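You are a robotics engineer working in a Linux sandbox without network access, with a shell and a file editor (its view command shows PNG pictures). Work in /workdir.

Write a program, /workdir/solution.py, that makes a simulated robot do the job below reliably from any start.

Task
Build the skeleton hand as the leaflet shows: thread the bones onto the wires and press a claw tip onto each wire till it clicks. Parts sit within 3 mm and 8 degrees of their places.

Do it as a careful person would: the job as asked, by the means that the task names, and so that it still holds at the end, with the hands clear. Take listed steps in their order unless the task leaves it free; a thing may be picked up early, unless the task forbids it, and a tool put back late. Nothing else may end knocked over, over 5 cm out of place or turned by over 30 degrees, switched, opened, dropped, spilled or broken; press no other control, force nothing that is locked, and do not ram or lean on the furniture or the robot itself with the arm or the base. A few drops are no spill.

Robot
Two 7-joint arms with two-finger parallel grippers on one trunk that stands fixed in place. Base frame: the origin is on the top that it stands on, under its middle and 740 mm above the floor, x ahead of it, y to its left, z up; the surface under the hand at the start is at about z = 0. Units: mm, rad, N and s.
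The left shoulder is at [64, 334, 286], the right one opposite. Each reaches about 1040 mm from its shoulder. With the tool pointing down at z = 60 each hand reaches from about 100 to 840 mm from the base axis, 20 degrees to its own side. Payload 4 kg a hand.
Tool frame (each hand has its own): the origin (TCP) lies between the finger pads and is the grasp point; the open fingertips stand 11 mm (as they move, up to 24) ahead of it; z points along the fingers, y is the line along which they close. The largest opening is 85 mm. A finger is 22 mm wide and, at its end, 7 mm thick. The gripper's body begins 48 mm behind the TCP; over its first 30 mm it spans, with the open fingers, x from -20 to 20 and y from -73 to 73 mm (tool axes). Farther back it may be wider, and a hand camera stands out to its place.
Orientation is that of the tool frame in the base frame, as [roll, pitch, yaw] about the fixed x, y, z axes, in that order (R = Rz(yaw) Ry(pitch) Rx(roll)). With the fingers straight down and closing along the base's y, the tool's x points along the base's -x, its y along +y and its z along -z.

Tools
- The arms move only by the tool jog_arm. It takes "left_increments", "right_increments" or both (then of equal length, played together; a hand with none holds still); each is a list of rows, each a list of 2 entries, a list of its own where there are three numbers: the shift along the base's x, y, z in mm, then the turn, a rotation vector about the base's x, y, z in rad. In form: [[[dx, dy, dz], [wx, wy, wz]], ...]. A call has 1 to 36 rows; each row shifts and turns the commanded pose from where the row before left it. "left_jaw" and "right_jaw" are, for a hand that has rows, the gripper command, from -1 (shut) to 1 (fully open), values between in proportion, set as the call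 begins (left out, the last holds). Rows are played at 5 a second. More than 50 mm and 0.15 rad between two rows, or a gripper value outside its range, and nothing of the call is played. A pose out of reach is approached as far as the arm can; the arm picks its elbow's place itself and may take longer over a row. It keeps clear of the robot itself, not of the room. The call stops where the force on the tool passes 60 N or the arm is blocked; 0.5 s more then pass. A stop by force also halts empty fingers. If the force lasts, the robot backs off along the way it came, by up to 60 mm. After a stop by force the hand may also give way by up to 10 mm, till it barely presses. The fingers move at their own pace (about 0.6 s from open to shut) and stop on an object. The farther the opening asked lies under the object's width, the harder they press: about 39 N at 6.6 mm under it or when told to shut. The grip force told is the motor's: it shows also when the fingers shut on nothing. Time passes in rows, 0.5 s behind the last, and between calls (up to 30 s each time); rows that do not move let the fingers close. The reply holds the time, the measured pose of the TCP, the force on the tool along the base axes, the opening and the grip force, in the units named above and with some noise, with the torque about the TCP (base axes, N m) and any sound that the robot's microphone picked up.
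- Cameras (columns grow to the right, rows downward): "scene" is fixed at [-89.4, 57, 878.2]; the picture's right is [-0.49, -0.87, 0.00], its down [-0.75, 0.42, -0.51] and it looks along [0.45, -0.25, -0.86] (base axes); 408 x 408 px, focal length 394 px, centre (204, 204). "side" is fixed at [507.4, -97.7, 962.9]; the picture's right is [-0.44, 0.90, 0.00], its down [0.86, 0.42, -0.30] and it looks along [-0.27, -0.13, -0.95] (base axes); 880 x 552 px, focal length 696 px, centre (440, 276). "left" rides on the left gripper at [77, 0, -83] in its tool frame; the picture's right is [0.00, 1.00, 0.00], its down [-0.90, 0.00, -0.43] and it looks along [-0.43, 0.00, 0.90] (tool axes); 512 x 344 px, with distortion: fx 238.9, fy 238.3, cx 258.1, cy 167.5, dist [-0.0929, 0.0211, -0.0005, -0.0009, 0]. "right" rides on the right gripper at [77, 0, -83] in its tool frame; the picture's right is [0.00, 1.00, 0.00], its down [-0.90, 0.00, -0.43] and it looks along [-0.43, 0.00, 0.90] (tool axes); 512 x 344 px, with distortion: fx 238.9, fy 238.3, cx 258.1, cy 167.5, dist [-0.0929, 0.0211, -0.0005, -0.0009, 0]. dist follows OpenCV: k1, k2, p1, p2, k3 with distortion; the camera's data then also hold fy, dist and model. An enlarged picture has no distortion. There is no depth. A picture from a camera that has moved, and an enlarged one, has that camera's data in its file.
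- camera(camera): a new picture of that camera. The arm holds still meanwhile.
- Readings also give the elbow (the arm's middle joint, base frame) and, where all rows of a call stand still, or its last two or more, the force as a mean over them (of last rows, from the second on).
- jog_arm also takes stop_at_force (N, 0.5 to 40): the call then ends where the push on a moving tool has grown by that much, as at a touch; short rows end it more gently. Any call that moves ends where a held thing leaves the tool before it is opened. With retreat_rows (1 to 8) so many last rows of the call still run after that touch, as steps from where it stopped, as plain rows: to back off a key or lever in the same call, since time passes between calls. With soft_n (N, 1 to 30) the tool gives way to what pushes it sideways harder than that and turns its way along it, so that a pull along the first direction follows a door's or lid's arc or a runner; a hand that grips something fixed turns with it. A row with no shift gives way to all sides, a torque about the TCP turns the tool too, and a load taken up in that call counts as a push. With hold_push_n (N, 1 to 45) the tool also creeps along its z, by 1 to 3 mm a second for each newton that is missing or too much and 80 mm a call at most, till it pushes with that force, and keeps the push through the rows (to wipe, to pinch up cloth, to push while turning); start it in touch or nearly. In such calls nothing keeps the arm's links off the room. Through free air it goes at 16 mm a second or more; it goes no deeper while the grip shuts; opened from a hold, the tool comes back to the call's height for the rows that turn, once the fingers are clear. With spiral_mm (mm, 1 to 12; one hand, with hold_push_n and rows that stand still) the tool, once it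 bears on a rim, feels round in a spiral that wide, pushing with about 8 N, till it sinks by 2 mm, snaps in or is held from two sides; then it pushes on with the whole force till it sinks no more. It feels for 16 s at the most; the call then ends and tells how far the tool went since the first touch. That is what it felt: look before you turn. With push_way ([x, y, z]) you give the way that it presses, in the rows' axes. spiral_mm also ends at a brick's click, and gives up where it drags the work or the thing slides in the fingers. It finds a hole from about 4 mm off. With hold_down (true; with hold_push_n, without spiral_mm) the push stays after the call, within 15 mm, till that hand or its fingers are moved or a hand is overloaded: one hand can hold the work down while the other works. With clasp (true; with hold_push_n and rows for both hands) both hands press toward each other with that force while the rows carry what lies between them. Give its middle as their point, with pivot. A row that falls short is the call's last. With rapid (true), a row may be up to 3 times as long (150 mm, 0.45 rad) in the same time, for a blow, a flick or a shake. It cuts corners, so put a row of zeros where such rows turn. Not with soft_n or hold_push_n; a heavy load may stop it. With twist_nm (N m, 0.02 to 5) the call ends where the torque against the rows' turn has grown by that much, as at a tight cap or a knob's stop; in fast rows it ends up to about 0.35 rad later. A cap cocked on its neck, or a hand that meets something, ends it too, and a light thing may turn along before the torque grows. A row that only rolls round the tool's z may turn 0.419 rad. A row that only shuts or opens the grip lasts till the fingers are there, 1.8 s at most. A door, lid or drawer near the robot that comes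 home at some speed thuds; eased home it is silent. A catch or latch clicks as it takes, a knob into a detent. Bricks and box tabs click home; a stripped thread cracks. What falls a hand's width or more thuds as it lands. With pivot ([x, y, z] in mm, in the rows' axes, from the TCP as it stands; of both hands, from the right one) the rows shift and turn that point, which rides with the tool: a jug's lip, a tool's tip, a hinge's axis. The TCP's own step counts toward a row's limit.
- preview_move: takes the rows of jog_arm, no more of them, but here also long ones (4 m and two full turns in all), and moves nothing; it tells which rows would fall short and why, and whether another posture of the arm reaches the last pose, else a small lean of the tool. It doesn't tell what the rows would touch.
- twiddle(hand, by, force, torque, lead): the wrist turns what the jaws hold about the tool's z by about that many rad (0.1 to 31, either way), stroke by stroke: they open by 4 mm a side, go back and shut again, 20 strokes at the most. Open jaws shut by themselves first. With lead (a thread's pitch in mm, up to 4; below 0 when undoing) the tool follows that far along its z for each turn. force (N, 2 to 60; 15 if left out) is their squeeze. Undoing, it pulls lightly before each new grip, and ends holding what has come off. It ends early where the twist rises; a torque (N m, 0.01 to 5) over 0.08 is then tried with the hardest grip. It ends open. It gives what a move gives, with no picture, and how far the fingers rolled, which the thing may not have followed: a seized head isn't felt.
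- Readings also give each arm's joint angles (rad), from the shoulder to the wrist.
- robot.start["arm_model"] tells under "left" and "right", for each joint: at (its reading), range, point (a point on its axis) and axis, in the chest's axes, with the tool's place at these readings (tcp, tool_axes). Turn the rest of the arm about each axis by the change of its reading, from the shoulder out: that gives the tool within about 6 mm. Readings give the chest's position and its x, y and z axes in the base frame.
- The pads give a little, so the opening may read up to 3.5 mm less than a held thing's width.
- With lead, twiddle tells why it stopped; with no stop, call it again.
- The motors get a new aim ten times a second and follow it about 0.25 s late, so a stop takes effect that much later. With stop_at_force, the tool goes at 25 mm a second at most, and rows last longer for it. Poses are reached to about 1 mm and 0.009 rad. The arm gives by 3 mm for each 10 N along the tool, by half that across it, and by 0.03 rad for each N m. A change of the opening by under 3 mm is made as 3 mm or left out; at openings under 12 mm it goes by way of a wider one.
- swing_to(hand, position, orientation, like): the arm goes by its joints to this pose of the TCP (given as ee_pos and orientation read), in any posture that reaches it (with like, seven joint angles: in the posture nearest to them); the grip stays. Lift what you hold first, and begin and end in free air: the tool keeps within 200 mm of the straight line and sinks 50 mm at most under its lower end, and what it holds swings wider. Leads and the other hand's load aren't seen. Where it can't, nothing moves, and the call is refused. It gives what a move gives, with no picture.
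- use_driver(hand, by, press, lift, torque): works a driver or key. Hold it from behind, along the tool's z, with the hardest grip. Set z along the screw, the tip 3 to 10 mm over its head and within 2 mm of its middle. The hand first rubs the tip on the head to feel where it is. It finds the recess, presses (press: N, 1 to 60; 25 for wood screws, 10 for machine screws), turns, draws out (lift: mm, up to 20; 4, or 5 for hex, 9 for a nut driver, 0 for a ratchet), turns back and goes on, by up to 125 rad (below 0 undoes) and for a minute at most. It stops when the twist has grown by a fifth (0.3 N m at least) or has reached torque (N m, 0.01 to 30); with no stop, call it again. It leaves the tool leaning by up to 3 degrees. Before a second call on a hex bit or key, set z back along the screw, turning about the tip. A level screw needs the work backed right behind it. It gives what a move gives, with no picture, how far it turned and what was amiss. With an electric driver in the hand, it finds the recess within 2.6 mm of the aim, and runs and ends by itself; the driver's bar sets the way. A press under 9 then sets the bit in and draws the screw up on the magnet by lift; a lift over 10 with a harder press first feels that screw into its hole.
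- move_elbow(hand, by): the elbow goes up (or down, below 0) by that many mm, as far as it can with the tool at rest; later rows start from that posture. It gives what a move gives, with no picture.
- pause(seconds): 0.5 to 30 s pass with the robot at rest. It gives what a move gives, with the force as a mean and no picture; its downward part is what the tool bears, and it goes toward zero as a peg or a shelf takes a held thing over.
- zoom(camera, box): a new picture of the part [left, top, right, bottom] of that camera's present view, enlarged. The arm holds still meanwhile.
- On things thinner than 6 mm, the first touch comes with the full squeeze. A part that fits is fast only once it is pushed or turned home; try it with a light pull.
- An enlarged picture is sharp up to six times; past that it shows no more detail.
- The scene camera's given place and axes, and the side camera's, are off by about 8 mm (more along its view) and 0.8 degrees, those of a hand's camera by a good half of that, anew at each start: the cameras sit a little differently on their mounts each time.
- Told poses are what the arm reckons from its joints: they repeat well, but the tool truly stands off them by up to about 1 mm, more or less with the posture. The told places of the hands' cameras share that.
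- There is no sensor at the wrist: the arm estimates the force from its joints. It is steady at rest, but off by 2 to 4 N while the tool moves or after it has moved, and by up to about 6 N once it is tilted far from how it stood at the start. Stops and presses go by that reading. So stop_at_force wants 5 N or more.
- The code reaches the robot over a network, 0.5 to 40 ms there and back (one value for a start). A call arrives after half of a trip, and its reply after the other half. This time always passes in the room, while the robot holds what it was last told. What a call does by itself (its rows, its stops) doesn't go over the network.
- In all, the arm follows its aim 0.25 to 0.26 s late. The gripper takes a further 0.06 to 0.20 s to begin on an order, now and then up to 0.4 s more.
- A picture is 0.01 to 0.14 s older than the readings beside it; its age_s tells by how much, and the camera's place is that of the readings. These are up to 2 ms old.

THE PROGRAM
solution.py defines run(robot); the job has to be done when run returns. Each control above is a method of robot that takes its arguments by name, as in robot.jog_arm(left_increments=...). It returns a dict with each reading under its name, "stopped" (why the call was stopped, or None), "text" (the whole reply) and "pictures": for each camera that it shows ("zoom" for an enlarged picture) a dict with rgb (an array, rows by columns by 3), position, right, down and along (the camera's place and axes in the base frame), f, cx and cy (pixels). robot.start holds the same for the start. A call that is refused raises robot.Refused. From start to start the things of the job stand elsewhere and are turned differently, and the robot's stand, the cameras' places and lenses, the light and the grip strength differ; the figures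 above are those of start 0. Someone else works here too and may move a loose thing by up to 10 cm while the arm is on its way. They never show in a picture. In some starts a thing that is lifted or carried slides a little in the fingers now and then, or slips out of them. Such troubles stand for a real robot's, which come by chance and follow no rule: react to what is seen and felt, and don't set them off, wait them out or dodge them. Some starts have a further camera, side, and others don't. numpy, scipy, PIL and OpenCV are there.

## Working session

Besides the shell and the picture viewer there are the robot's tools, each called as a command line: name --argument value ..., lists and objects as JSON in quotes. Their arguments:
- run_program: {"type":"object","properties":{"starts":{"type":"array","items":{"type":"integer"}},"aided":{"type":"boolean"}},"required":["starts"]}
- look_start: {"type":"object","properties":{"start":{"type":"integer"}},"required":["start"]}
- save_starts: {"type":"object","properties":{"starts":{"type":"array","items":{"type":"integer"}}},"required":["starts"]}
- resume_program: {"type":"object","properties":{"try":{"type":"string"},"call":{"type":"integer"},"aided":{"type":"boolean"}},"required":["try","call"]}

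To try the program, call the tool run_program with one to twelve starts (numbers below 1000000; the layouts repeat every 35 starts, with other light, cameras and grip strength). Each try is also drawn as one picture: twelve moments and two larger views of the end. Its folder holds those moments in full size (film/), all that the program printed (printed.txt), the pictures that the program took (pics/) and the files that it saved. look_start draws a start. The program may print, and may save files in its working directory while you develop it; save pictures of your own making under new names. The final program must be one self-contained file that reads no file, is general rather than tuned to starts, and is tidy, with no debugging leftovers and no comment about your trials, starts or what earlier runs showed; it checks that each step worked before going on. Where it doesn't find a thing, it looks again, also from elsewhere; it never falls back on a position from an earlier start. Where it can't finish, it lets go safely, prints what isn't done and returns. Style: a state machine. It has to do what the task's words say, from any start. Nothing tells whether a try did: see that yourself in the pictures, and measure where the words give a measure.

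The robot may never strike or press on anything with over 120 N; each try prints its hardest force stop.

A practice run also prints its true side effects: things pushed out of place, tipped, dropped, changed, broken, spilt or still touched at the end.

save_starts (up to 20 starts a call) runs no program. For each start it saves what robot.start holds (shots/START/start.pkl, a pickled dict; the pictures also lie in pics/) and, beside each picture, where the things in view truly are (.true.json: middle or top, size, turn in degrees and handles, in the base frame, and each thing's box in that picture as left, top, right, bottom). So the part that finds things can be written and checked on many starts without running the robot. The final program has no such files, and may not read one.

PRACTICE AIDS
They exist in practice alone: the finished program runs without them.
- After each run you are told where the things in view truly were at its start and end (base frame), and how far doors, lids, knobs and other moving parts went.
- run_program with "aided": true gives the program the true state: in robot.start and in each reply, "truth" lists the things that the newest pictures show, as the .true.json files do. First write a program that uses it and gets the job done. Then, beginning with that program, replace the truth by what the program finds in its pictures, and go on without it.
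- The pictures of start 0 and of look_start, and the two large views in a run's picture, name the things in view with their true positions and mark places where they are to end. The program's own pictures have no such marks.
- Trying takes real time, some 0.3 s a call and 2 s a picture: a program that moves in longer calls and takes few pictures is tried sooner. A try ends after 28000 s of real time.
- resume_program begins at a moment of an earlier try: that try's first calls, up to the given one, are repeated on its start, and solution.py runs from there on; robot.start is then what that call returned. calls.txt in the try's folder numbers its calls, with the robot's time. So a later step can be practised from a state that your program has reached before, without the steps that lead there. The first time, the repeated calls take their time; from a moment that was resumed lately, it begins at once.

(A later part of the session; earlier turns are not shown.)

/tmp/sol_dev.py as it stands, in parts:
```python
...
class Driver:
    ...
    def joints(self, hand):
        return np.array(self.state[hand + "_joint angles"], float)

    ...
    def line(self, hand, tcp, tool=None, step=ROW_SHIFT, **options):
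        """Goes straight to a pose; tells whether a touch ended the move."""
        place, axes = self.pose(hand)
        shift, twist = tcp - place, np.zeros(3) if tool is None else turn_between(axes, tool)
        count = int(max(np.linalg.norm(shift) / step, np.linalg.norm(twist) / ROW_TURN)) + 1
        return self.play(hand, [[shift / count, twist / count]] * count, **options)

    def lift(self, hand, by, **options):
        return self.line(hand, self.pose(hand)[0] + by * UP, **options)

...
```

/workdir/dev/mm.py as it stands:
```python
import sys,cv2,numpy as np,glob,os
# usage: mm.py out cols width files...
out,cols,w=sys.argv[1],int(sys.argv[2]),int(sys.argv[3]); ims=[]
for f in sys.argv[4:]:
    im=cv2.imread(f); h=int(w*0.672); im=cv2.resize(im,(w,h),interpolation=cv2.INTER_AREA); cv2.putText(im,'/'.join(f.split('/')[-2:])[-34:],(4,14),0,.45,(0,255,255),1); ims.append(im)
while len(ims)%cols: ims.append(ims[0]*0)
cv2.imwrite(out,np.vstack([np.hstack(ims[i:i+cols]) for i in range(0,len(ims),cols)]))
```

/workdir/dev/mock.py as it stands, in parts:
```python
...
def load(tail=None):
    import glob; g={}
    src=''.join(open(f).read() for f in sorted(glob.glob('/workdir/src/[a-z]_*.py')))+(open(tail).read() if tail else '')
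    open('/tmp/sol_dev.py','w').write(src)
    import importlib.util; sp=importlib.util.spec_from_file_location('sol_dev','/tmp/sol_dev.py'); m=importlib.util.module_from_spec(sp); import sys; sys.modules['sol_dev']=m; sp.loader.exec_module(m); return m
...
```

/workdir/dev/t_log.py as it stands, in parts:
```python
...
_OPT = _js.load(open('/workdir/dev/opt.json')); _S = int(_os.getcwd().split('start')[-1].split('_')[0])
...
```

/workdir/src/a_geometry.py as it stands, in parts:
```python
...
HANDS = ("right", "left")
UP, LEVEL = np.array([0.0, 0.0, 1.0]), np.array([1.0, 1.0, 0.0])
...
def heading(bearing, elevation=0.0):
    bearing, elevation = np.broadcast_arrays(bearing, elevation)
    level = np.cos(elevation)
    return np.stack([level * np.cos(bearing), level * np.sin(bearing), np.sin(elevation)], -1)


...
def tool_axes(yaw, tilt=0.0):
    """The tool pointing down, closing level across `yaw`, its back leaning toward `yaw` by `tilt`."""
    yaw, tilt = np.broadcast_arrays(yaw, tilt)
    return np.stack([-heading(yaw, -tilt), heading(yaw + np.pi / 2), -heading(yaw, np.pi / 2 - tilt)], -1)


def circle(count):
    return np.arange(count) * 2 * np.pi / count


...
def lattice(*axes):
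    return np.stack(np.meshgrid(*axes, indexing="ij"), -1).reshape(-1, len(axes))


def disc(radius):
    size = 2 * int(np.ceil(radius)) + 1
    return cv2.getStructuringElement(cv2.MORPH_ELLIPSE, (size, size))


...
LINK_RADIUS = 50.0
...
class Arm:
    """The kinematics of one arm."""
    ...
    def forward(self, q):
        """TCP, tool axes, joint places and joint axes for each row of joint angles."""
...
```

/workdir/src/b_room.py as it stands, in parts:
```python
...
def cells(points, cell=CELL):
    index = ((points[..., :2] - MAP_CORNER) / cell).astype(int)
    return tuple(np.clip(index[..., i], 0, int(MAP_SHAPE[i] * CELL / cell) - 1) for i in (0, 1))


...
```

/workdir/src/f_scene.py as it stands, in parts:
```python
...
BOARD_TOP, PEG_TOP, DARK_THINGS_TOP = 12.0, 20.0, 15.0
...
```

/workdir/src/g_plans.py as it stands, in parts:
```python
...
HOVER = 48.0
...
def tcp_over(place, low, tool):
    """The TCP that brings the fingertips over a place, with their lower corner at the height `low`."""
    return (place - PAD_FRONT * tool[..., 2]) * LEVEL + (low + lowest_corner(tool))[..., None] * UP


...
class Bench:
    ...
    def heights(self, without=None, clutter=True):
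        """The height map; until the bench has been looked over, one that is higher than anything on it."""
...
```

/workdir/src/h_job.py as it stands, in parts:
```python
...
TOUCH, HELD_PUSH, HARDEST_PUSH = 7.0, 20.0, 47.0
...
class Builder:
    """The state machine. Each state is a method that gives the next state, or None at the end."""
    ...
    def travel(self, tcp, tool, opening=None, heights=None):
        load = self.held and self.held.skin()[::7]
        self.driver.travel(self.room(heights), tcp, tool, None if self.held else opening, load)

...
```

```bash
cd /workdir && W=210 ./lv 044_start68 1285 1701 | grep -v "fit \|move" | cut -c1-200 | awk 'NR<=70'; ./lv 044_start68 1690 1710 | tail -5
```

```text
[1286] t=1415 PUSH_ON right ('claw tip', 1)
[1290] t=1422 CHECK right ('claw tip', 1)
[1294] t=1426 PRESS right ('claw tip', 1)
[1305] t=1439 CHECK right ('claw tip', 1)
[1309] t=1443 CHOOSE right ('claw tip', 3)
 grip right span part [458.27 -205.01 9.11] [0.78 -0.56 -0.28] tcp [463.57 -208.77 22.42] tilt 0 y [-0.82 0.58] 52.18945373628154 None fail 0.0
[1309] t=1443 INSPECT right ('claw tip', 3)
 grip right span part [457.7 -204.5 9.11] [0.78 -0.56 -0.28] tcp [461.24 -210.73 22.42] tilt 0 y [-0.81 0.58] 52.18969243743581 None fail 0.0
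[1313] t=1455 PICK right ('claw tip', 3)
[1321] t=1465 TAKE_UP right ('claw tip', 3)
[1322] t=1466 CARRY right ('claw tip', 3)
[1322] t=1466 SET_DOWN right ('claw tip', 3)
[1331] t=1478 CHOOSE right ('claw tip', 3)
 grip right lay part [459.73 -252.97 9.12] [0.67 0.69 -0.28] tcp [459.76 -252.94 27.18] tilt -10 y [0.72 -0.7 ] 34.0 None fail 0.3
[1331] t=1478 INSPECT right ('claw tip', 3)
 grip right lay part [460.95 -252.47 9.13] [0.67 0.69 -0.28] tcp [460.98 -252.44 27.18] tilt -10 y [0.72 -0.7 ] 34.0 None fail 0.3
[1335] t=1484 PICK right ('claw tip', 3)
[1341] t=1491 TAKE_UP right ('claw tip', 3)
[1342] t=1492 CARRY right ('claw tip', 3)
[1342] t=1492 SET_DOWN right ('claw tip', 3)
[1351] t=1503 CHOOSE right ('claw tip', 3)
 grip right stand part [437.79 -251.52 9.12] [0.36 -0.89 -0.28] tcp [442.98 -264.32 25.57] tilt -45 y [-0.93 -0.38] 34.0 None fail 0.6
[1351] t=1503 INSPECT right ('claw tip', 3)
 grip right stand part [438.35 -250.92 9.12] [0.36 -0.89 -0.28] tcp [443.57 -263.7 25.57] tilt -45 y [-0.93 -0.38] 34.0 None fail 0.6
[1355] t=1508 PICK right ('claw tip', 3)
[1364] t=1519 TAKE_UP right ('claw tip', 3)
[1365] t=1520 CARRY right ('claw tip', 3)
[1365] t=1520 SET_DOWN right ('claw tip', 3)
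[1374] t=1537 CHOOSE right ('claw tip', 3)
 grip right mount part [438.39 -252.23 10.2 ] [0. 0. 1.] tcp [438.39 -252.23 28.32] tilt 0 y [0.87 0.5 ] 34.0 None fail 0.9
[1374] t=1537 INSPECT right ('claw tip', 3)
 grip right mount part [439.6 -253.94 10.2 ] [0. -0. 1.] tcp [439.6 -253.94 28.32] tilt 0 y [0.87 0.5 ] 34.0 None fail 0.9
[1378] t=1541 PICK right ('claw tip', 3)
[1385] t=1548 TAKE_UP right ('claw tip', 3)
[1386] t=1549 CARRY right ('claw tip', 3)
[1386] t=1549 AIM right ('claw tip', 3)
[1395] t=1557 PUSH_ON right ('claw tip', 3)
[1400] t=1566 CHECK right ('claw tip', 3)
[1404] t=1571 CHOOSE right ('claw tip', 2)
[1404] t=1571 SURVEY right ('claw tip', 2)
 palm [401.75 -102.86 -0. ] -0.334 [745. -730.] c(505 -73 9|-0.28)
[1480] t=1626 CHOOSE left ('claw tip', 2)
[1480] t=1626 SURVEY left ('claw tip', 2)
 palm [401.79 -103.35 0.57] -0.339 [745. -730.] c(505 -73 9|-0.28)
[1549] t=1694 CHOOSE right ('claw tip', 2)
[1549] t=1694 SURVEY right ('claw tip', 2)
 palm [401.8 -103.2 0.75] -0.338 [745. -730.] c(505 -74 9|-0.28) l(147 -713 34|1.00)
[1631] t=1792 CHOOSE left ('claw tip', 2)
[1631] t=1792 SURVEY left ('claw tip', 2)
 palm [401.77 -103.05 0.32] -0.338 [745. -730.] c(505 -73 9|-0.28)
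[1700] t=1865 CHOOSE right ('claw tip', 2)
[1700] t=1865 SURVEY right ('claw tip', 2)
 palm [401.77 -103.05 0.32] -0.338 [745. -730.] c(505 -73 9|-0.28)
[1700] t=1865 FINISH right ('claw tip', 2)
[1700] t=1865 CHOOSE right ('claw tip', 2)
[1700] t=1865 SURVEY right ('claw tip', 2)
 palm [401.77 -103.05 0.32] -0.338 [745. -730.] c(505 -73 9|-0.28)
[1700] t=1865 FINISH right ('claw tip', 2)
```

View /workdir/runs/044_start68/film.png

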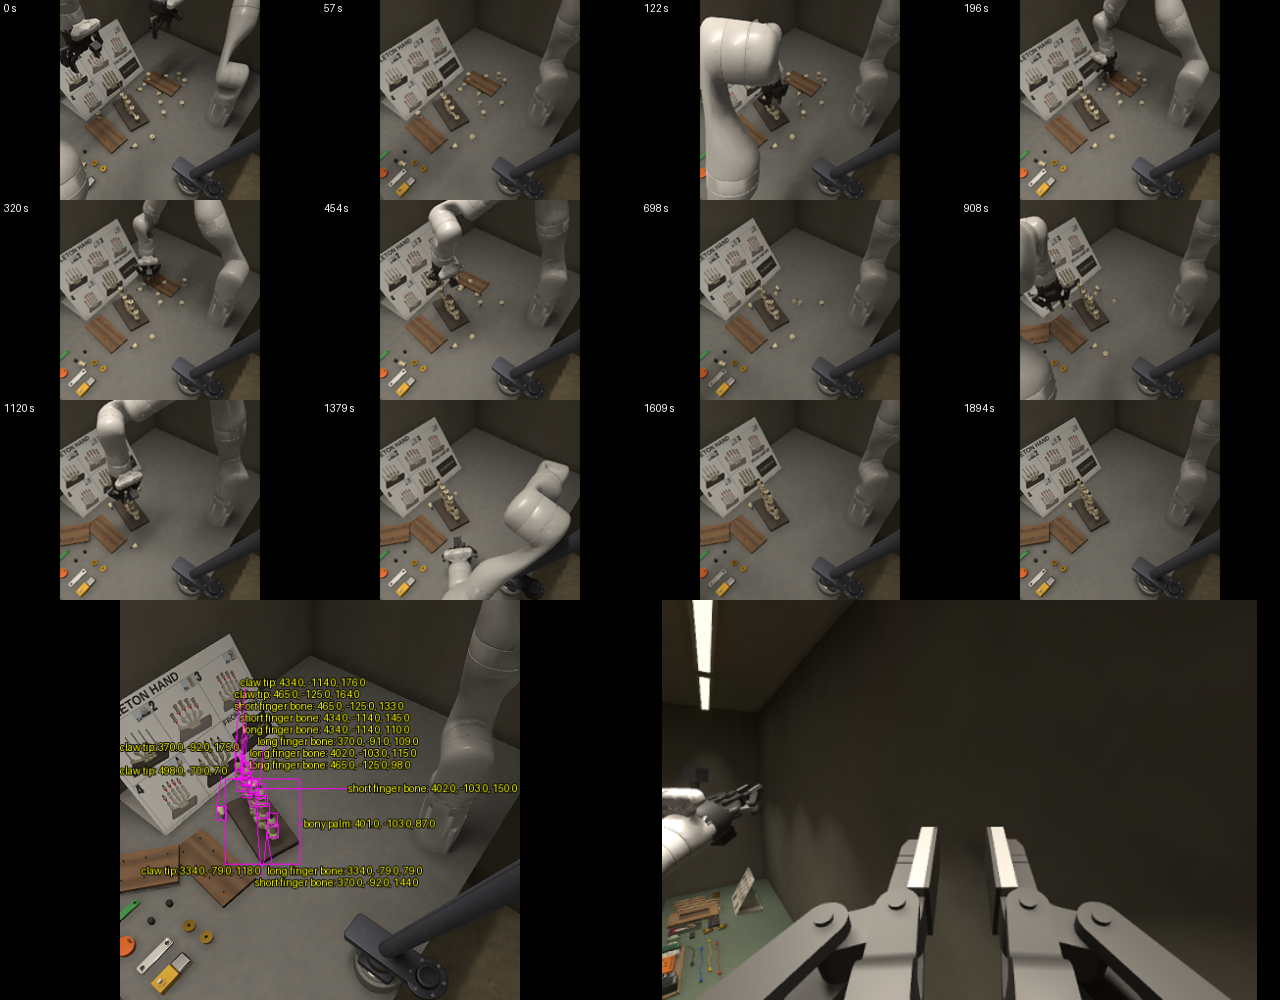

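```bash
cd /workdir && W=190 ./lv 044_start68 655 800 | cut -c1-190 | grep -v "fit " | head -70; ls runs/044_start68/f | grep board; ./py dev/mm.py v/a.png 2 605 runs/044_start68/f/*_board.jpg
```

```text
[655] t=660 INSPECT right ('long bone', 2)
 grip right mount part [517.64 -282.7 33. ] [-0. -0. 1.] tcp [517.64 -282.7 38.92] tilt 0 y [0.26 0.97] 36.0 None fail 1.0
[659] t=666 PICK right ('long bone', 2)
 move 663 [519.4, -281.7, 43.8] F [1.4, 1.5, 0.0] w 35.6 corner 19.5 
 move 664 [518.0, -282.3, 43.4] F [1.5, 0.2, 0.3] w 35.6 corner 19.0 
 move 665 [518.7, -281.7, 43.6] F [1.8, -0.5, -0.5] w 35.6 corner 19.2 
 move 666 [519.5, -282.6, 42.1] F [1.5, -0.5, -0.1] w 35.6 corner 17.8 
 move 667 [519.0, -281.6, 39.8] F [1.3, 0.0, -0.3] w 35.6 corner 15.4 
 move 668 [518.7, -281.6, 39.7] F [0.7, -0.4, 0.0] w 20.8 corner 15.3 
[668] t=675 DRAW_OFF right ('long bone', 2)
 board_follows True n 5822 stay/follow [3.98 0.8 ]
 move 672 [518.9, -281.2, 39.8] F [1.2, 0.2, -0.3] w 20.8 corner 15.4 
[672] t=678 WORK_LOOSE right ('long bone', 2)
 move 673 [518.9, -281.7, 39.8] F [1.8, -0.5, -1.5] w 20.8 corner 15.5 
 board_follows False n 5853 stay/follow [15.41 15.02]
[677] t=687 SURVEY right ('long bone', 2)
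 move 678 [383.6, 4.9, 1078.3] F [2.1, 2.1, 1.3] w 19.2 corner 1076.7 ['heard: thud, thud']
 palm [401.98 -103.35 0.81] -0.335 [745. -730.] c(464 -256 9|-0.28) c(366 -261 9|-0.28) s(382 202 10|-0.00) c(268 14 9|-0.28) s(457 -242 14|1.00) s(232 -59 14|1.00) c(448 -307 21|-0.28) s(23
[754] t=736 SURVEY right ('long bone', 2)
 move 755 [382.6, 5.8, 1077.8] F [1.1, 1.5, 2.8] w 19.6 corner 1076.5 ['heard: thud, thud']
 palm [401.83 -103.24 0.73] -0.334 [745. -730.] s(233 -289 14|1.00) c(474 -237 9|-0.28) c(505 -73 9|-0.28) s(382 202 10|-0.00) c(268 14 9|-0.28) c(458 -205 9|-0.28) s(318 -228 14|1.00) s(232
0108_board.jpg
0173_board.jpg
0178_board.jpg
0308_board.jpg
0313_board.jpg
0567_board.jpg
0572_board.jpg
0671_board.jpg
0676_board.jpg
```

View /workdir/v/a.png

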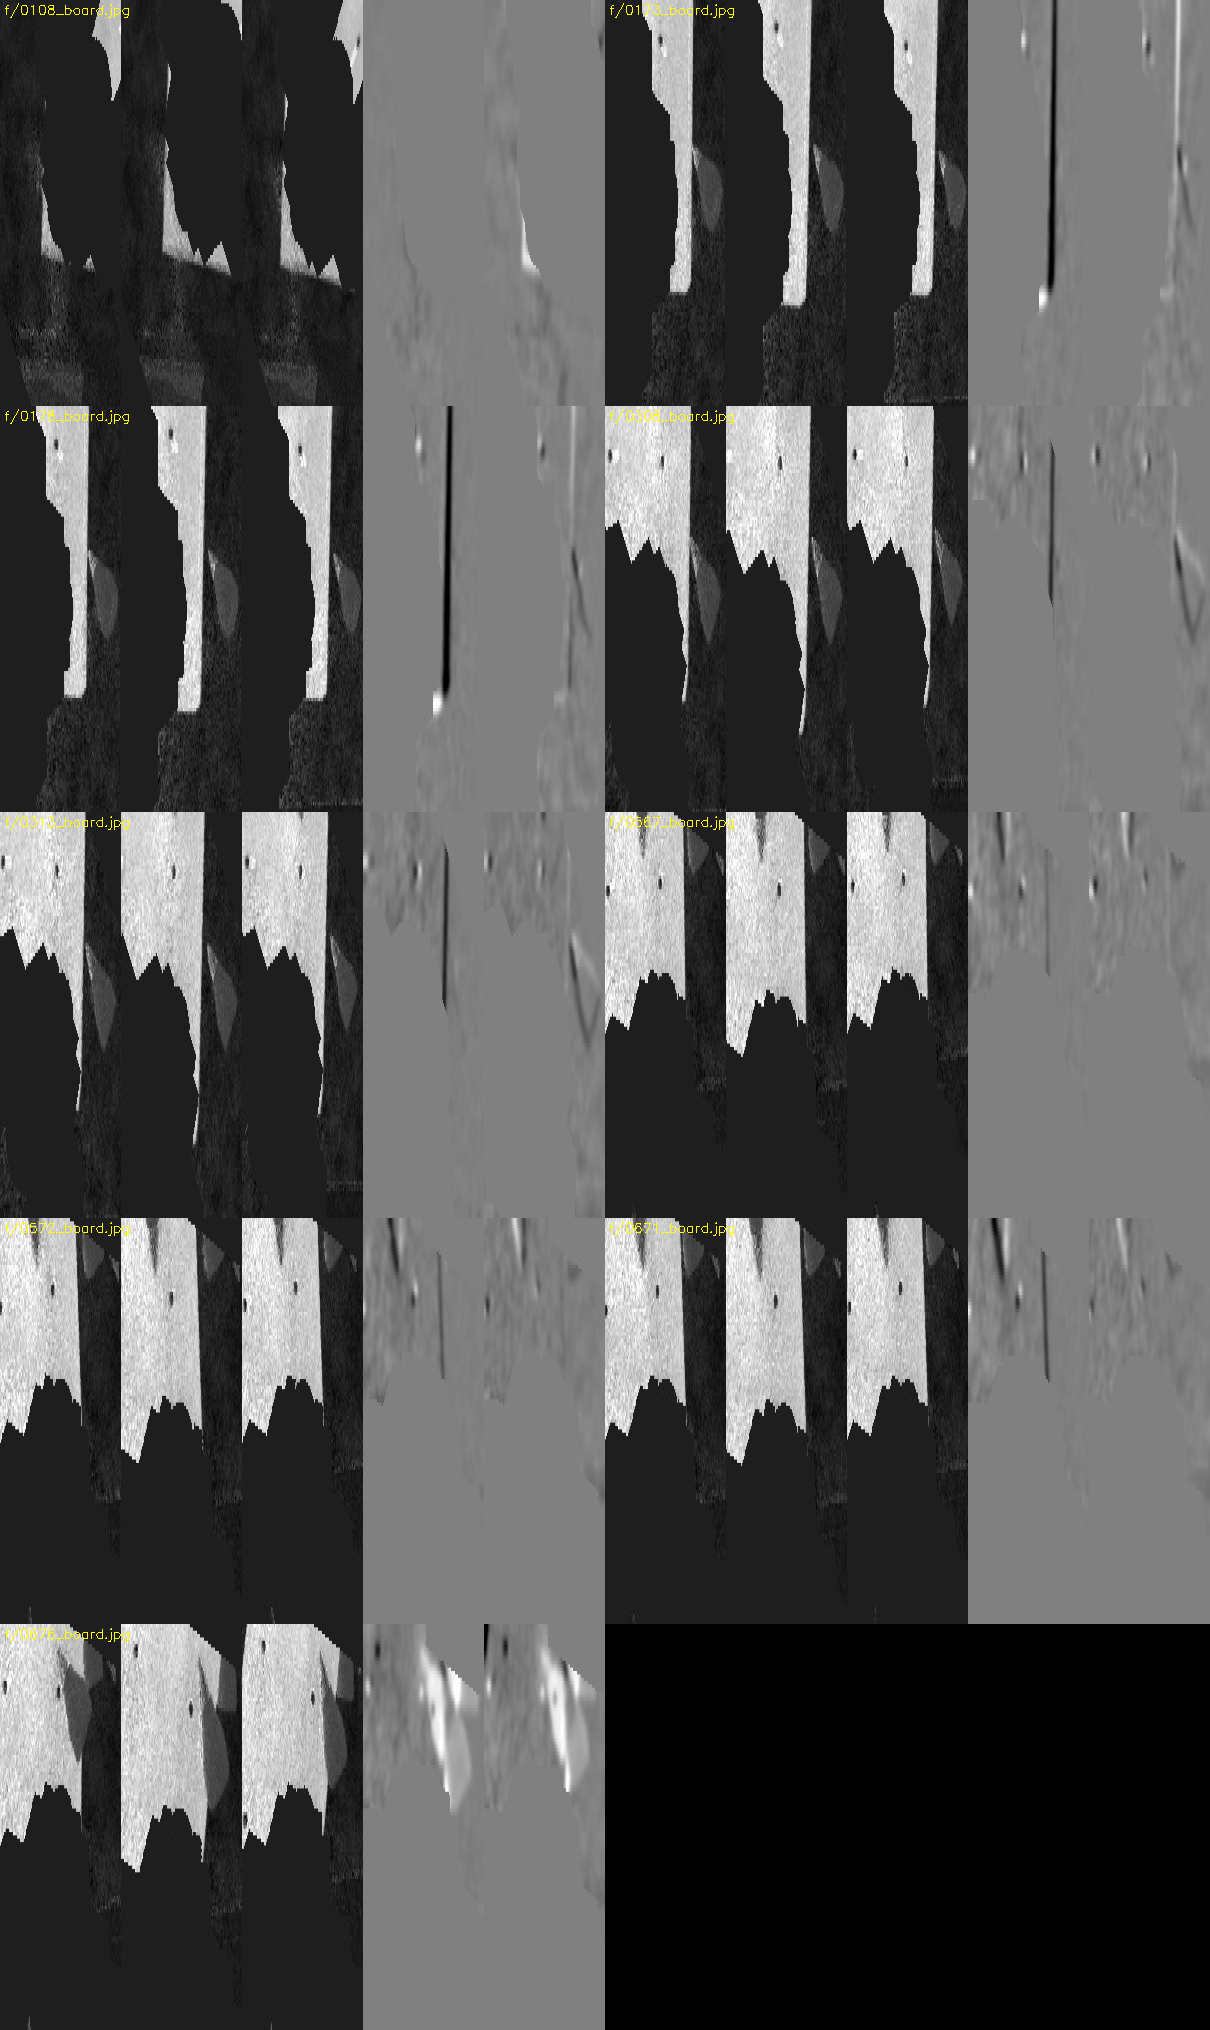

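```bash
cd /workdir && cat src/b_room.py; sed -n 1,190p src/a_geometry.py; ls runs/044_start68/snap | head -20
```

```text
# ------------------------------------------------------------------ room to move

CELL = 2.0
MAP_CORNER = np.array([-500.0, -900.0])
MAP_SHAPE = (652, 900)
MAP_X, MAP_Y = np.meshgrid(*[MAP_CORNER[i] + CELL * (np.arange(MAP_SHAPE[i]) + 0.5) for i in (0, 1)], indexing="ij")


def cells(points, cell=CELL):
    index = ((points[..., :2] - MAP_CORNER) / cell).astype(int)
    return tuple(np.clip(index[..., i], 0, int(MAP_SHAPE[i] * CELL / cell) - 1) for i in (0, 1))


def raise_disc(heights, centre, radius, top):
    low, high = cells(np.asarray(centre)[:2] - radius), cells(np.asarray(centre)[:2] + radius)
    window = slice(low[0], high[0] + 1), slice(low[1], high[1] + 1)
    inside = np.hypot(MAP_X[window] - centre[0], MAP_Y[window] - centre[1]) <= radius
    heights[window] = np.where(inside, np.maximum(heights[window], top), heights[window])


class Room:
    """What one arm has to keep clear of: a height map, the walls ahead and to the right, and the rest of the robot."""

    def __init__(self, arm, heights, walls, capsules, shunned):
        self.arm, self.heights, self.walls, self.shunned = arm, heights, walls, shunned
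        self.capsules = [(np.array(a, float), np.array(b, float), r) for a, b, r in capsules + TRUNK]
        self.layers = {}

    def layer(self, reach):
        """The height map widened by `reach`, with its cell size."""
        if reach not in self.layers:
            pool = 4 if reach > 30 else 1
            heights = self.heights.reshape(MAP_SHAPE[0] // pool, pool, -1, pool).max((1, 3))
            self.layers[reach] = cv2.dilate(heights, disc(reach / CELL / pool)), CELL * pool
        return self.layers[reach]

    def above(self, points, reach):
        heights, cell = self.layer(reach)
        return (points[..., 2] - heights[cells(points, cell)]).min(-1)

    def gaps(self, q, opening, spare=0, load=None):
        """At each posture: the hand's gap over the map (widened by `spare`), and a row of all other gaps."""
        tcp, tool, joints, _ = self.arm.forward(q)

        def placed(points):
            return tcp[:, None] + points @ np.swapaxes(tool, 1, 2)

        fingers = finger_skin(opening) if load is None else np.vstack([finger_skin(opening), load])
        hand = np.minimum(self.above(placed(fingers), 2 + spare) - 0.3, self.above(placed(BODY_SKIN), 8 + spare) - 5)
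        elbow, wrist = joints[:, 3, None], joints[:, 5, None]
        forearm = elbow + np.linspace(0, 1, 6)[:, None] * (wrist - elbow)
        balls = np.concatenate([placed(HAND_BALLS[:, :3]), forearm], 1)
        radii = np.r_[HAND_BALLS[:, 3], np.full(6, LINK_RADIUS)]
        own = segment_distance(balls[:, :len(HAND_BALLS) - 1], self.arm.shoulder, elbow) - HAND_BALLS[:-1, 3]
        others = [self.above(balls[:, -8:], 64) - 65, own.min(1) - LINK_RADIUS - 12,
                  (self.walls[0] - balls[..., 0] - radii).min(1) - 15,
                  (balls[..., 1] - self.walls[1] - radii).min(1) - 15]
        others += [(segment_distance(balls, a, b) - radii).min(1) - radius - 12 for a, b, radius in self.capsules]
        return hand, np.transpose(others)

    def ease(self, tcp, tool, opening, rise=0.0, spare=0):
        """How well each pose can be taken, coming straight down from `rise` above it; below zero if it can't."""
        tcp, tool = np.reshape(tcp, (-1, 3)), np.reshape(tool, (-1, 3, 3))
        tcp, tool = tcp + 0 * tool[:, 0], tool + 0 * tcp[:, None]
        (low, slack), (high, high_slack) = self.arm.inverse(tcp, tool), self.arm.inverse(tcp + rise * UP, tool)
        slack = np.min([slack, high_slack, 1.5 - abs(high - low).max(1)], axis=0)
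        opening = np.broadcast_to(opening, slack.shape)
        for q in (low, high) if rise else (low,):
            for posture in self.shunned:
                slack[abs(q - posture).max(1) < 0.17] = -1
            open_ = np.flatnonzero(slack > 0)
            for chunk in (open_[i:i + 400] for i in range(0, len(open_), 400)):
                hand, others = self.gaps(q[chunk], opening[chunk], spare)
                least = others.min(1)
                slack[chunk] = np.where(np.minimum(hand, least) < 0, -1, np.minimum(slack[chunk], 0.06 + least / 70))
        return slack
"""Builds the skeleton hand: threads the bones onto the wires and clicks a claw onto each.

Lengths are in mm and angles in rad; places are in the base frame unless said otherwise.
"""
import collections
import itertools

import cv2
import numpy as np
from scipy import ndimage
from scipy.optimize import least_squares
from scipy.spatial.transform import Rotation

HANDS = ("right", "left")
UP, LEVEL = np.array([0.0, 0.0, 1.0]), np.array([1.0, 1.0, 0.0])


# ------------------------------------------------------------------ geometry

def unit(v):
    return v / np.maximum(np.linalg.norm(v, axis=-1, keepdims=True), 1e-9)


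def dot(a, b):
    return (a * b).sum(-1)


def heading(bearing, elevation=0.0):
    bearing, elevation = np.broadcast_arrays(bearing, elevation)
    level = np.cos(elevation)
    return np.stack([level * np.cos(bearing), level * np.sin(bearing), np.sin(elevation)], -1)


def azimuth(direction):
    return np.arctan2(direction[..., 1], direction[..., 0])


def turn(rotation_vector):
    return Rotation.from_rotvec(rotation_vector).as_matrix()


def turn_between(start, end):
    return Rotation.from_matrix(end @ np.swapaxes(start, -1, -2)).as_rotvec()


def tool_axes(yaw, tilt=0.0):
    """The tool pointing down, closing level across `yaw`, its back leaning toward `yaw` by `tilt`."""
    yaw, tilt = np.broadcast_arrays(yaw, tilt)
    return np.stack([-heading(yaw, -tilt), heading(yaw + np.pi / 2), -heading(yaw, np.pi / 2 - tilt)], -1)


def circle(count):
    return np.arange(count) * 2 * np.pi / count


def segment_distance(points, a, b):
    share = np.clip(dot(points - a, b - a) / dot(b - a, b - a), 0, 1)
    return np.linalg.norm(points - a - share[..., None] * (b - a), axis=-1)


def lattice(*axes):
    return np.stack(np.meshgrid(*axes, indexing="ij"), -1).reshape(-1, len(axes))


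def disc(radius):
    size = 2 * int(np.ceil(radius)) + 1
    return cv2.getStructuringElement(cv2.MORPH_ELLIPSE, (size, size))


# ------------------------------------------------------------------ the robot's body

CAMERA_PLACE = np.array([77.0, 0.0, -83.0])
PAD_HALF_WIDTH = 11.0
PAD_LENGTH = 37.5
LINK_RADIUS = 50.0
PARKED = np.array([0.8, 0.0, 0.0, 0.6, 0.0, 0.6, 0.0])
TRUNK = [((0, 0, 0), (0, 0, 60), 55), ((55, 0, 95), (-90, 0, 95), 32),
         ((10, 0, 100), (-160, 0, 850), 28), ((-130, -60, 900), (-130, 60, 900), 85)]
HAND_BALLS = np.array([(0, 0, 0, 30), (0, 32, -65, 38), (0, -32, -65, 38), (-20, 0, -105, 42), (83, 0, -102, 24),
                       (50, 18, -160, 34), (50, -18, -160, 34), (0, 0, -160, 46), (0, 0, -230, 48),
                       (0, 0, -310, 55)], float)


def fingertip(opening):
    """How far the fingertips stand ahead of the TCP."""
    return np.sqrt(57.5 ** 2 - (opening / 2 - 5.4) ** 2) - 33.0


def finger_boxes(opening):
    """The two fingers as boxes (least corner, greatest corner) in the tool frame."""
    tip, half = fingertip(opening), opening / 2
    boxes = []
    for width, thickness, back, front in ((PAD_HALF_WIDTH, 7.5, 8, 0), (PAD_HALF_WIDTH, 14, PAD_LENGTH, 8),
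                                          (13.5, 25, 46, 30), (19.5, 33, 66, 44)):
        boxes.append(((-width, half, tip - back), (width, half + thickness, tip - front)))
        boxes.append(((-width, -half - thickness, tip - back), (width, -half, tip - front)))
    return np.array(boxes)


BODY_BOXES = np.array([((-20, -68, -95), (20, 68, -48)), ((-56, -17, -122), (-30, 17, -87)),
                       ((38, -16, -121), (102, 16, -83)), ((0, -46, -175), (80, 46, -145))], float)


def box_skin(low, high, step):
    points = lattice(*[np.linspace(a, b, int(np.ceil((b - a) / step)) + 1) for a, b in zip(low, high)])
    return points[(np.isclose(points, low) | np.isclose(points, high)).any(1)]


def finger_skin(opening):
    """Points on the fingers, for one opening or for each of several."""
    opening = np.asarray(opening, float)[..., None, None]
    return FINGER_SKIN + (opening - 20) / 2 * np.sign(FINGER_SKIN) * (0, 1, 0) + (fingertip(opening) - PAD_FRONT) * UP


PAD_FRONT = float(fingertip(20))
FINGER_SKIN = np.vstack([box_skin(*box, 5.5 if i < 4 else 10) for i, box in enumerate(finger_boxes(20))])
BODY_SKIN = np.vstack([box_skin(*box, 17) for box in BODY_BOXES]
                      + [(38 if z > -130 else 46) * heading(circle(14)) + z * UP for z in range(-80, -260, -22)])


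class Arm:
    """The kinematics of one arm."""

    def __init__(self, name, start):
        model = start["arm_model"][name]
        axes, chest = np.array(start["chest axes"]).T, np.array(start["chest position"])
        self.name = name
        self.rest = np.array(model["at"])
        self.low, self.high = np.array(model["range"]).T
        self.points = np.array(model["point"]) @ axes.T + chest
        self.axes = unit(np.array(model["axis"]) @ axes.T)
        self.tcp = axes @ model["tcp"] + chest
        self.tool = Rotation.from_matrix(axes @ np.array(model["tool_axes"]).T).as_matrix()
        tcp, tool, points, axes = (x[0] for x in self.forward(np.zeros(7)))
        self.upright_tool = tool
        self.signs = np.sign(axes[:, 1] + axes[:, 2])
        self.shoulder = np.r_[points[0, :2], points[1, 2]]
        self.upper, self.fore = points[3, 2] - points[1, 2], points[5, 2] - points[3, 2]
        self.hand_length, self.offset = tcp[2] - points[5, 2], points[5, 1] - points[0, 1]

    def forward(self, q):
        """TCP, tool axes, joint places and joint axes for each row of joint angles."""
        q = np.atleast_2d(q)
        rotation, shift = np.tile(np.eye(3), (len(q), 1, 1)), np.zeros((len(q), 3))
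        points, axes = np.empty((2, len(q), 7, 3))
        for j in range(7):
            points[:, j], axes[:, j] = rotation @ self.points[j] + shift, rotation @ self.axes[j]
            rotation = rotation @ turn((q[:, j, None] - self.rest[j]) * self.axes[j])
            shift = points[:, j] - rotation @ self.points[j]
        return rotation @ self.tcp + shift, rotation @ self.tool, points, axes

    def inverse(self, tcp, tool):
        """Elbow-up joint angles for each pose, and how far they stay from limits and singular postures."""
        x, y, z = (tcp - self.hand_length * tool[:, :, 2] - self.shoulder).T
        out = np.sqrt(np.maximum(x * x + y * y - self.offset ** 2, 1))
        q1 = np.arctan2(y, x) - np.arctan2(self.offset, out)
        cosine = (out * out + z * z - self.upper ** 2 - self.fore ** 2) / (2 * self.upper * self.fore)
        q4 = np.arccos(np.clip(cosine, -1, 1))
        q2 = np.arctan2(out, z) - np.arctan2(self.fore * np.sin(q4), self.upper + self.fore * np.cos(q4))
        forearm = turn(q1[:, None] * UP) @ turn((q2 + q4)[:, None] * [0, 1, 0])
        wrist = np.swapaxes(forearm, 1, 2) @ tool @ self.upright_tool.T
        q5 = np.arctan2(wrist[:, 1, 2], wrist[:, 0, 2])
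        q6 = np.arccos(np.clip(wrist[:, 2, 2], -1, 1))
        q7 = np.arctan2(wrist[:, 2, 1], -wrist[:, 2, 0])
        slack = np.min([2.3 - abs(q1), 2.0 - abs(q2), 2 * (2.48 - q4), q4 - 0.4, 2.7 - abs(q5), q6 - 0.2, 1.98 - q6,
                        2.92 - abs(q7), (out - 120) / 200], axis=0)
        return np.c_[q1, q2, 0 * q1, q4, q5, q6, q7] * self.signs, slack

    def posture(self, tcp, tool):
        return self.inverse(tcp[None], tool[None])[0][0]

    def follow(self, q, tcp, tool):
        """The joint angles nearest to q that reach the pose, or None."""
        for _ in range(15):
            place, axes, points, joints = (x[0] for x in self.forward(q))
            error = np.r_[(tcp - place) / 300, turn_between(axes, tool)]
            if np.linalg.norm(error) < 0.002:
                return q
            jacobian = np.c_[np.cross(joints, place - points) / 300, joints].T
            step = jacobian.T @ np.linalg.solve(jacobian @ jacobian.T + 1e-3 * np.eye(6), error)
            q = np.clip(q + step * min(1, 0.3 / abs(step).max()), self.low + 0.02, self.high - 0.02)
        return None

    def capsules(self, q):
        """The arm as (end, end, radius)."""
        tcp, tool, points, _ = (x[0] for x in self.forward(q))
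        camera = tcp + tool @ (60, 0, -130)
        return [(self.shoulder * LEVEL, self.shoulder, LINK_RADIUS), (self.shoulder, points[3], LINK_RADIUS + 5),
                (points[3], points[5], LINK_RADIUS), (points[5], tcp - 110 * tool[:, 2], LINK_RADIUS),
                (tcp - 60 * tool[:, 2], tcp - 20 * tool[:, 2], 65), (camera, camera + 1, 55)]
0002_survey.pkl
0094_choose.pkl
0098_pick.pkl
0109_carry.pkl
0122_check.pkl
0126_choose.pkl
0130_pick.pkl
0137_carry.pkl
0151_check.pkl
0155_choose.pkl
0161_pick.pkl
0181_survey.pkl
0262_choose.pkl
0267_pick.pkl
0277_carry.pkl
0291_check.pkl
0295_choose.pkl
0299_pick.pkl
0316_survey.pkl
0397_choose.pkl
```

```bash
cd /workdir && cat > dev/x_pin.py <<'EOF'
def _caps(self, q):
    tcp, tool, points, _ = (x[0] for x in self.forward(q))
    hand = [(tcp + tool @ a, tcp + tool @ b, r) for a, b, r in (((0, 0, 0), (0, 0, -50), 25), ((0, -32, -65), (0, 32, -65), 38), ((80, 0, -105), (50, 0, -160), 45))]
    return [(self.shoulder * LEVEL, self.shoulder, LINK_RADIUS), (self.shoulder, points[3], LINK_RADIUS + 5),
            (points[3], points[5], LINK_RADIUS), (points[5], tcp - 110 * tool[:, 2], LINK_RADIUS)] + hand
Arm.capsules = _caps
def _pinning(self, room, part):
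    reach, way, yaw, tilt = lattice(np.arange(50, 150, 10.0), circle(36), circle(16), [0, -0.35, 0.35, -0.7, 0.7]).T
    places, tools = part.place + reach[:, None] * heading(way), tool_axes(yaw, tilt)
    tcp = tcp_over(places, BOARD_TOP + 1, tools) 
    good = np.flatnonzero(cv2.erode(self.boards, disc(6))[cells(places)] > 0)
    ease = room.ease(tcp[good] + 1.5 * UP, tools[good], 0, HOVER)
    merit = np.where(ease > 0.03, 100 * np.minimum(ease, 0.2) - reach[good], -999)
    _P('pin options', len(good), (ease > 0.03).sum())
    best = good[merit.argmax()]
    _P('pin', reach[best], way[best], yaw[best], tilt[best], tcp[best], merit.max())
    return (tcp[best], tools[best]) if merit.max() > -999 else None
def _truth(self, tag):
    T = self.robot.camera(camera="side").get("truth", []) + self.robot.camera(camera="right").get("truth", [])
    seen = {}
    for t in T:
        m = t.get("centre")
        if ("board" in t["name"] and m[1] < -200) or "bone" in t["name"] and np.hypot(m[0] - self.part.place[0], m[1] - self.part.place[1]) < 18: seen[t["name"][:3]] = t
    print("   ", tag, [(k, t["centre"], t["yaw"], t["tilt"]) for k, t in seen.items()])
def _st(self, tag):
    s = self.driver.state; print(tag, s['right_ee_pos'], s['right_wrist_force'], s['right_gripper_width'], '|', s['left_ee_pos'], s['left_wrist_force'], (s['stopped'] or '')[:60])
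def _work(self):
    driver, helper = self.driver, HANDS[self.hand == HANDS[0]]
    room = self.bench.room(helper, self.bench.heights(), driver.joints(self.hand))
    tcp, tool = _pinning(self.bench, room, self.part)
    driver.travel(room, tcp + 20 * UP, tool, 0); _st(self, 'over')
    driver.line(helper, tcp - 10 * UP, tool, step=2, stop_at_force=TOUCH); _st(self, 'touch')
    driver.lift(helper, -_OPT.get('pin', 8), step=2); _st(self, 'pin'); _truth(self, 'pin')
    for i in range(6):
        driver.lift(self.hand, 3, step=1); _st(self, 'pull'); _truth(self, i)
    driver.lift(helper, 40, step=10); _st(self, 'off'); _truth(self, 'off')
Builder.work_loose = _work
EOF
./py - <<'EOF'
import json
json.dump({"resume":"/workdir/runs/044_start68/snap/0161_pick.pkl","code":open('/workdir/dev/x_pin.py').read()}, open('/workdir/dev/opt.json','w'))
EOF
sed -n 158,175p runs/044_start68/calls.txt | cut -c1-120
```

```text
158 174.5 s jog_arm
159 174.5 s zoom
160 175.8 s jog_arm
161 175.8 s zoom
162 177.4 s jog_arm
163 177.4 s zoom
164 178.2 s jog_arm
165 180.5 s jog_arm
166 181.2 s jog_arm
167 181.9 s jog_arm
168 182.7 s jog_arm
169 183.6 s jog_arm
170 184.7 s jog_arm
171 184.7 s zoom
172 186.0 s jog_arm
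173 186.0 s zoom
174 187.4 s jog_arm
175 194.3 s jog_arm
```

resume_program --try "044_start68" --call 161 --aided true

```text
start 68: the program ran to its end; ended at 213 s after 38 calls; force stops 0; side effects: sh long index is still touched; picture: runs/045_start68/film.png
truly, at the start (base frame, mm): bony palm middle [401.0, -103.0, 87.0], turned -19.0 degrees; long finger bone middle [264.0, -182.0, 21.0], turned 151.0 degrees; long finger bone middle [466.0, -320.0, 34.0], turned 115.0 degrees; long finger bone middle [492.0, 7.0, 33.0], turned 66.0 degrees; long finger bone middle [349.0, -431.0, 21.0], turned 151.0 degrees; long finger bone middle [298.0, -409.0, 21.0], turned -54.0 degrees; short finger bone middle [232.0, -59.0, 14.0], turned -31.0 degrees; short finger bone middle [318.0, -228.0, 14.0], turned 132.0 degrees; short finger bone middle [382.0, 202.0, 10.0], turned -75.0 degrees; short finger bone middle [233.0, -289.0, 14.0], turned -114.0 degrees; claw tip middle [272.0, 20.0, 7.0], turned 16.0 degrees; claw tip middle [457.0, -284.0, 7.0], turned -81.0 degrees; claw tip middle [464.0, -235.0, 7.0], turned -13.0 degrees; claw tip middle [409.0, -386.0, 19.0], turned 61.0 degrees; claw tip middle [360.0, -283.0, 7.0], turned -69.0 degrees; drying board middle [397.0, -345.0, 10.0], turned -90.0 degrees
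truly, at the end (base frame, mm): bony palm middle [401.0, -103.0, 87.0], turned -19.0 degrees; long finger bone middle [466.0, -125.0, 98.0], turned -178.0 degrees; long finger bone middle [465.0, -320.0, 52.0], turned 113.0 degrees; long finger bone middle [334.0, -79.0, 79.0], turned 96.0 degrees; long finger bone middle [349.0, -431.0, 21.0], turned 151.0 degrees; long finger bone middle [298.0, -409.0, 21.0], turned -54.0 degrees; short finger bone middle [232.0, -59.0, 14.0], turned -31.0 degrees; short finger bone middle [318.0, -228.0, 14.0], turned 132.0 degrees; short finger bone middle [382.0, 202.0, 10.0], turned -75.0 degrees; short finger bone middle [233.0, -289.0, 14.0], turned -114.0 degrees; claw tip middle [272.0, 20.0, 7.0], turned 16.0 degrees; claw tip middle [457.0, -283.0, 7.0], turned -82.0 degrees; claw tip middle [464.0, -235.0, 7.0], turned -13.0 degrees; claw tip middle [392.0, -318.0, 28.0], turned -10.0 degrees; claw tip middle [361.0, -279.0, 7.0], turned -72.0 degrees; drying board middle [396.0, -343.0, 21.0], turned -92.0 degrees
over [464.3, -320.7, 38.6] [2.9, 1.2, -0.8] 19.2 | [351.8, -346.2, 57.9] [1.5, 0.9, -0.3] 
touch [464.1, -320.9, 38.5] [1.8, 0.2, -1.3] 19.2 | [352.5, -346.6, 36.1] [0.4, 1.9, 1.4] stopped in row 15 (left hand): the force on the tool changed
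pin [464.2, -320.9, 38.5] [1.9, 0.7, -1.4] 19.2 | [352.6, -346.8, 36.0] [-2.0, 6.4, 11.3] 
    pin [('lon', [464.0, -320.0, 34.0], 113.0, 1), ('dry', [395.0, -343.0, 10.0], -92.0, 0)]
pull [464.4, -321.4, 40.5] [2.8, -0.3, -6.0] 19.2 | [352.6, -347.0, 36.5] [-0.1, 3.9, 11.4] 
    0 [('lon', [464.0, -321.0, 35.0], 113.0, 0), ('dry', [395.0, -343.0, 11.0], -92.0, 1)]
pull [464.2, -321.2, 43.1] [1.4, -0.7, -6.9] 19.2 | [352.4, -347.4, 37.6] [-0.9, 5.5, 11.8] 
    1 [('lon', [464.0, -321.0, 38.0], 113.0, 1), ('dry', [395.0, -343.0, 12.0], -92.0, 1)]
pull [463.7, -321.0, 45.9] [-0.9, -1.9, -7.3] 19.2 | [352.5, -347.3, 38.5] [-1.2, 6.1, 13.0] 
    2 [('lon', [464.0, -320.0, 41.0], 113.0, 1), ('dry', [395.0, -343.0, 14.0], -92.0, 2)]
pull [463.6, -321.3, 49.2] [-1.0, -1.2, -8.2] 19.2 | [352.4, -347.3, 39.6] [-1.3, 6.5, 14.2] 
    3 [('lon', [464.0, -321.0, 44.0], 113.0, 1), ('dry', [395.0, -343.0, 16.0], -92.0, 3)]
pull [463.5, -321.5, 51.9] [0.0, -2.1, -9.2] 19.2 | [352.1, -347.7, 40.5] [-2.5, 7.7, 16.3] 
    4 [('lon', [463.0, -321.0, 47.0], 113.0, 1), ('dry', [395.0, -344.0, 17.0], -92.0, 4)]
pull [463.1, -321.8, 54.7] [-0.2, -2.3, -9.6] 19.2 | [352.4, -347.9, 41.5] [-2.0, 7.4, 16.9] 
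    5 [('lon', [463.0, -321.0, 50.0], 113.0, 1), ('dry', [395.0, -344.0, 19.0], -92.0, 5)]
off [465.0, -320.7, 57.5] [2.2, -0.7, -1.2] 19.2 | [351.8, -346.0, 68.4] [0.8, 0.1, -1.4] 
    off [('lon', [465.0, -320.0, 52.0], 113.0, 0), ('dry', [397.0, -343.0, 21.0], -92.0, 6)]
Not done: the long bone of the index finger.
Not done: the long bone of the ring finger.
Not done: the long bone of the middle finger.
Not done: the short bone of the little finger.
Not done: the short bone of the index finger.
Not done: the short bone of the ring finger.
Not done: the short bone of the middle finger.
Not done: the claw tip of the thumb.
Not done: the claw tip of the little finger.
Not done: the claw tip of the index finger.
Not done: the claw tip of the ring finger.
Not done: the claw tip of the middle finger.
```

```bash
cd /workdir && grep "pin " runs/045_start68/log.txt; ./py - <<'EOF'
import json
o=json.load(open('/workdir/dev/opt.json')); o['pin']=24
o['code']=o['code'].replace("range(6)","range(7)").replace("driver.lift(helper, 40, step=10);","driver.lift(helper, 60, step=10);")+"\nBuilder.report=lambda s:None"
json.dump(o,open('/workdir/dev/opt.json','w'))
EOF
```

```text
pin options 4640 21
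pin 110.0 3.490658503988659 5.497787143782138 -0.7 [ 351.25 -346.63   38.68] -97.24038250987672
```

resume_program --try "044_start68" --call 161 --aided true

```text
start 68: the program ran to its end; ended at 217 s after 42 calls; force stops 0; side effects: sh long index is still touched; sh claw ring does not stay where it was left; picture: runs/046_start68/film.png
truly, at the start (base frame, mm): bony palm middle [401.0, -103.0, 87.0], turned -19.0 degrees; long finger bone middle [264.0, -182.0, 21.0], turned 151.0 degrees; long finger bone middle [466.0, -320.0, 34.0], turned 115.0 degrees; long finger bone middle [492.0, 7.0, 33.0], turned 66.0 degrees; long finger bone middle [349.0, -431.0, 21.0], turned 151.0 degrees; long finger bone middle [298.0, -409.0, 21.0], turned -54.0 degrees; short finger bone middle [232.0, -59.0, 14.0], turned -31.0 degrees; short finger bone middle [318.0, -228.0, 14.0], turned 132.0 degrees; short finger bone middle [382.0, 202.0, 10.0], turned -75.0 degrees; short finger bone middle [233.0, -289.0, 14.0], turned -114.0 degrees; claw tip middle [272.0, 20.0, 7.0], turned 16.0 degrees; claw tip middle [457.0, -284.0, 7.0], turned -81.0 degrees; claw tip middle [464.0, -235.0, 7.0], turned -13.0 degrees; claw tip middle [409.0, -386.0, 19.0], turned 61.0 degrees; claw tip middle [360.0, -283.0, 7.0], turned -69.0 degrees; drying board middle [397.0, -345.0, 10.0], turned -90.0 degrees
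truly, at the end (base frame, mm): bony palm middle [401.0, -103.0, 87.0], turned -19.0 degrees; long finger bone middle [466.0, -125.0, 98.0], turned -178.0 degrees; long finger bone middle [466.0, -319.0, 55.0], turned 113.0 degrees; long finger bone middle [334.0, -79.0, 79.0], turned 96.0 degrees; long finger bone middle [349.0, -431.0, 21.0], turned 151.0 degrees; long finger bone middle [298.0, -409.0, 21.0], turned -54.0 degrees; short finger bone middle [232.0, -59.0, 14.0], turned -31.0 degrees; short finger bone middle [318.0, -228.0, 14.0], turned 132.0 degrees; short finger bone middle [382.0, 202.0, 10.0], turned -75.0 degrees; short finger bone middle [233.0, -289.0, 14.0], turned -114.0 degrees; claw tip middle [457.0, -283.0, 7.0], turned -83.0 degrees; claw tip middle [464.0, -235.0, 7.0], turned -12.0 degrees; claw tip middle [395.0, -319.0, 30.0], turned -25.0 degrees; claw tip middle [361.0, -278.0, 7.0], turned -72.0 degrees; drying board middle [397.0, -342.0, 23.0], turned -92.0 degrees; leaflet middle [630.0, -151.0, 133.0], turned -89.0 degrees
over [465.6, -319.4, 40.5] [2.6, -0.3, -2.5] 19.2 | [355.2, -309.1, 59.3] [1.0, 1.6, -0.9] 
touch [465.4, -319.4, 40.5] [2.0, 1.7, -1.2] 19.2 | [355.3, -309.0, 36.4] [-0.3, 0.0, 1.8] stopped in row 15 (left hand): the force on the tool changed
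pin [465.5, -319.6, 40.4] [2.3, 1.3, -2.3] 19.2 | [355.3, -308.8, 36.0] [-8.4, 15.4, 33.9] 
    pin [('lon', [465.0, -319.0, 34.0], 113.0, 0), ('dry', [396.0, -342.0, 10.0], -92.0, 0)]
pull [465.3, -320.2, 40.3] [3.7, -0.5, -10.9] 19.2 | [355.4, -309.1, 36.0] [-7.9, 15.4, 33.1] 
    0 [('lon', [465.0, -320.0, 34.0], 113.0, 0), ('dry', [396.0, -343.0, 10.0], -92.0, 0)]
pull [465.6, -321.1, 41.7] [3.5, -2.8, -14.1] 19.2 | [355.0, -309.7, 36.4] [-7.4, 14.3, 33.5] 
    1 [('lon', [465.0, -321.0, 35.0], 113.0, 0), ('dry', [396.0, -344.0, 10.0], -92.0, 0)]
pull [465.1, -321.6, 44.4] [2.9, -1.9, -14.7] 19.2 | [354.9, -310.0, 36.9] [-7.9, 14.7, 34.8] 
    2 [('lon', [465.0, -321.0, 38.0], 112.0, 0), ('dry', [396.0, -344.0, 12.0], -92.0, 1)]
pull [464.7, -321.8, 46.9] [3.2, -3.6, -15.6] 19.2 | [354.6, -309.9, 38.0] [-8.1, 15.3, 36.2] 
    3 [('lon', [465.0, -321.0, 40.0], 112.0, 0), ('dry', [395.0, -344.0, 13.0], -92.0, 2)]
pull [464.3, -321.8, 50.2] [3.5, -3.4, -16.4] 19.2 | [354.5, -310.0, 39.0] [-8.7, 16.1, 37.6] 
    4 [('lon', [464.0, -321.0, 44.0], 112.0, 0), ('dry', [395.0, -344.0, 15.0], -92.0, 3)]
pull [463.9, -321.8, 52.6] [3.1, -4.2, -18.3] 19.2 | [353.9, -309.9, 39.9] [-9.3, 16.2, 37.8] 
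    5 [('lon', [464.0, -321.0, 46.0], 112.0, 0), ('dry', [395.0, -344.0, 16.0], -92.0, 4)]
pull [463.5, -321.8, 55.1] [3.2, -4.3, -19.9] 19.2 | [353.8, -310.1, 40.7] [-10.7, 17.5, 39.6] 
    6 [('lon', [464.0, -321.0, 48.0], 113.0, 0), ('dry', [395.0, -344.0, 18.0], -92.0, 5)]
off [465.3, -319.8, 62.1] [0.6, 0.8, -2.5] 19.2 | [355.8, -309.0, 73.4] [1.3, 0.5, -1.3] 
    off [('lon', [466.0, -319.0, 55.0], 113.0, 0), ('dry', [397.0, -342.0, 23.0], -92.0, 7)]
```

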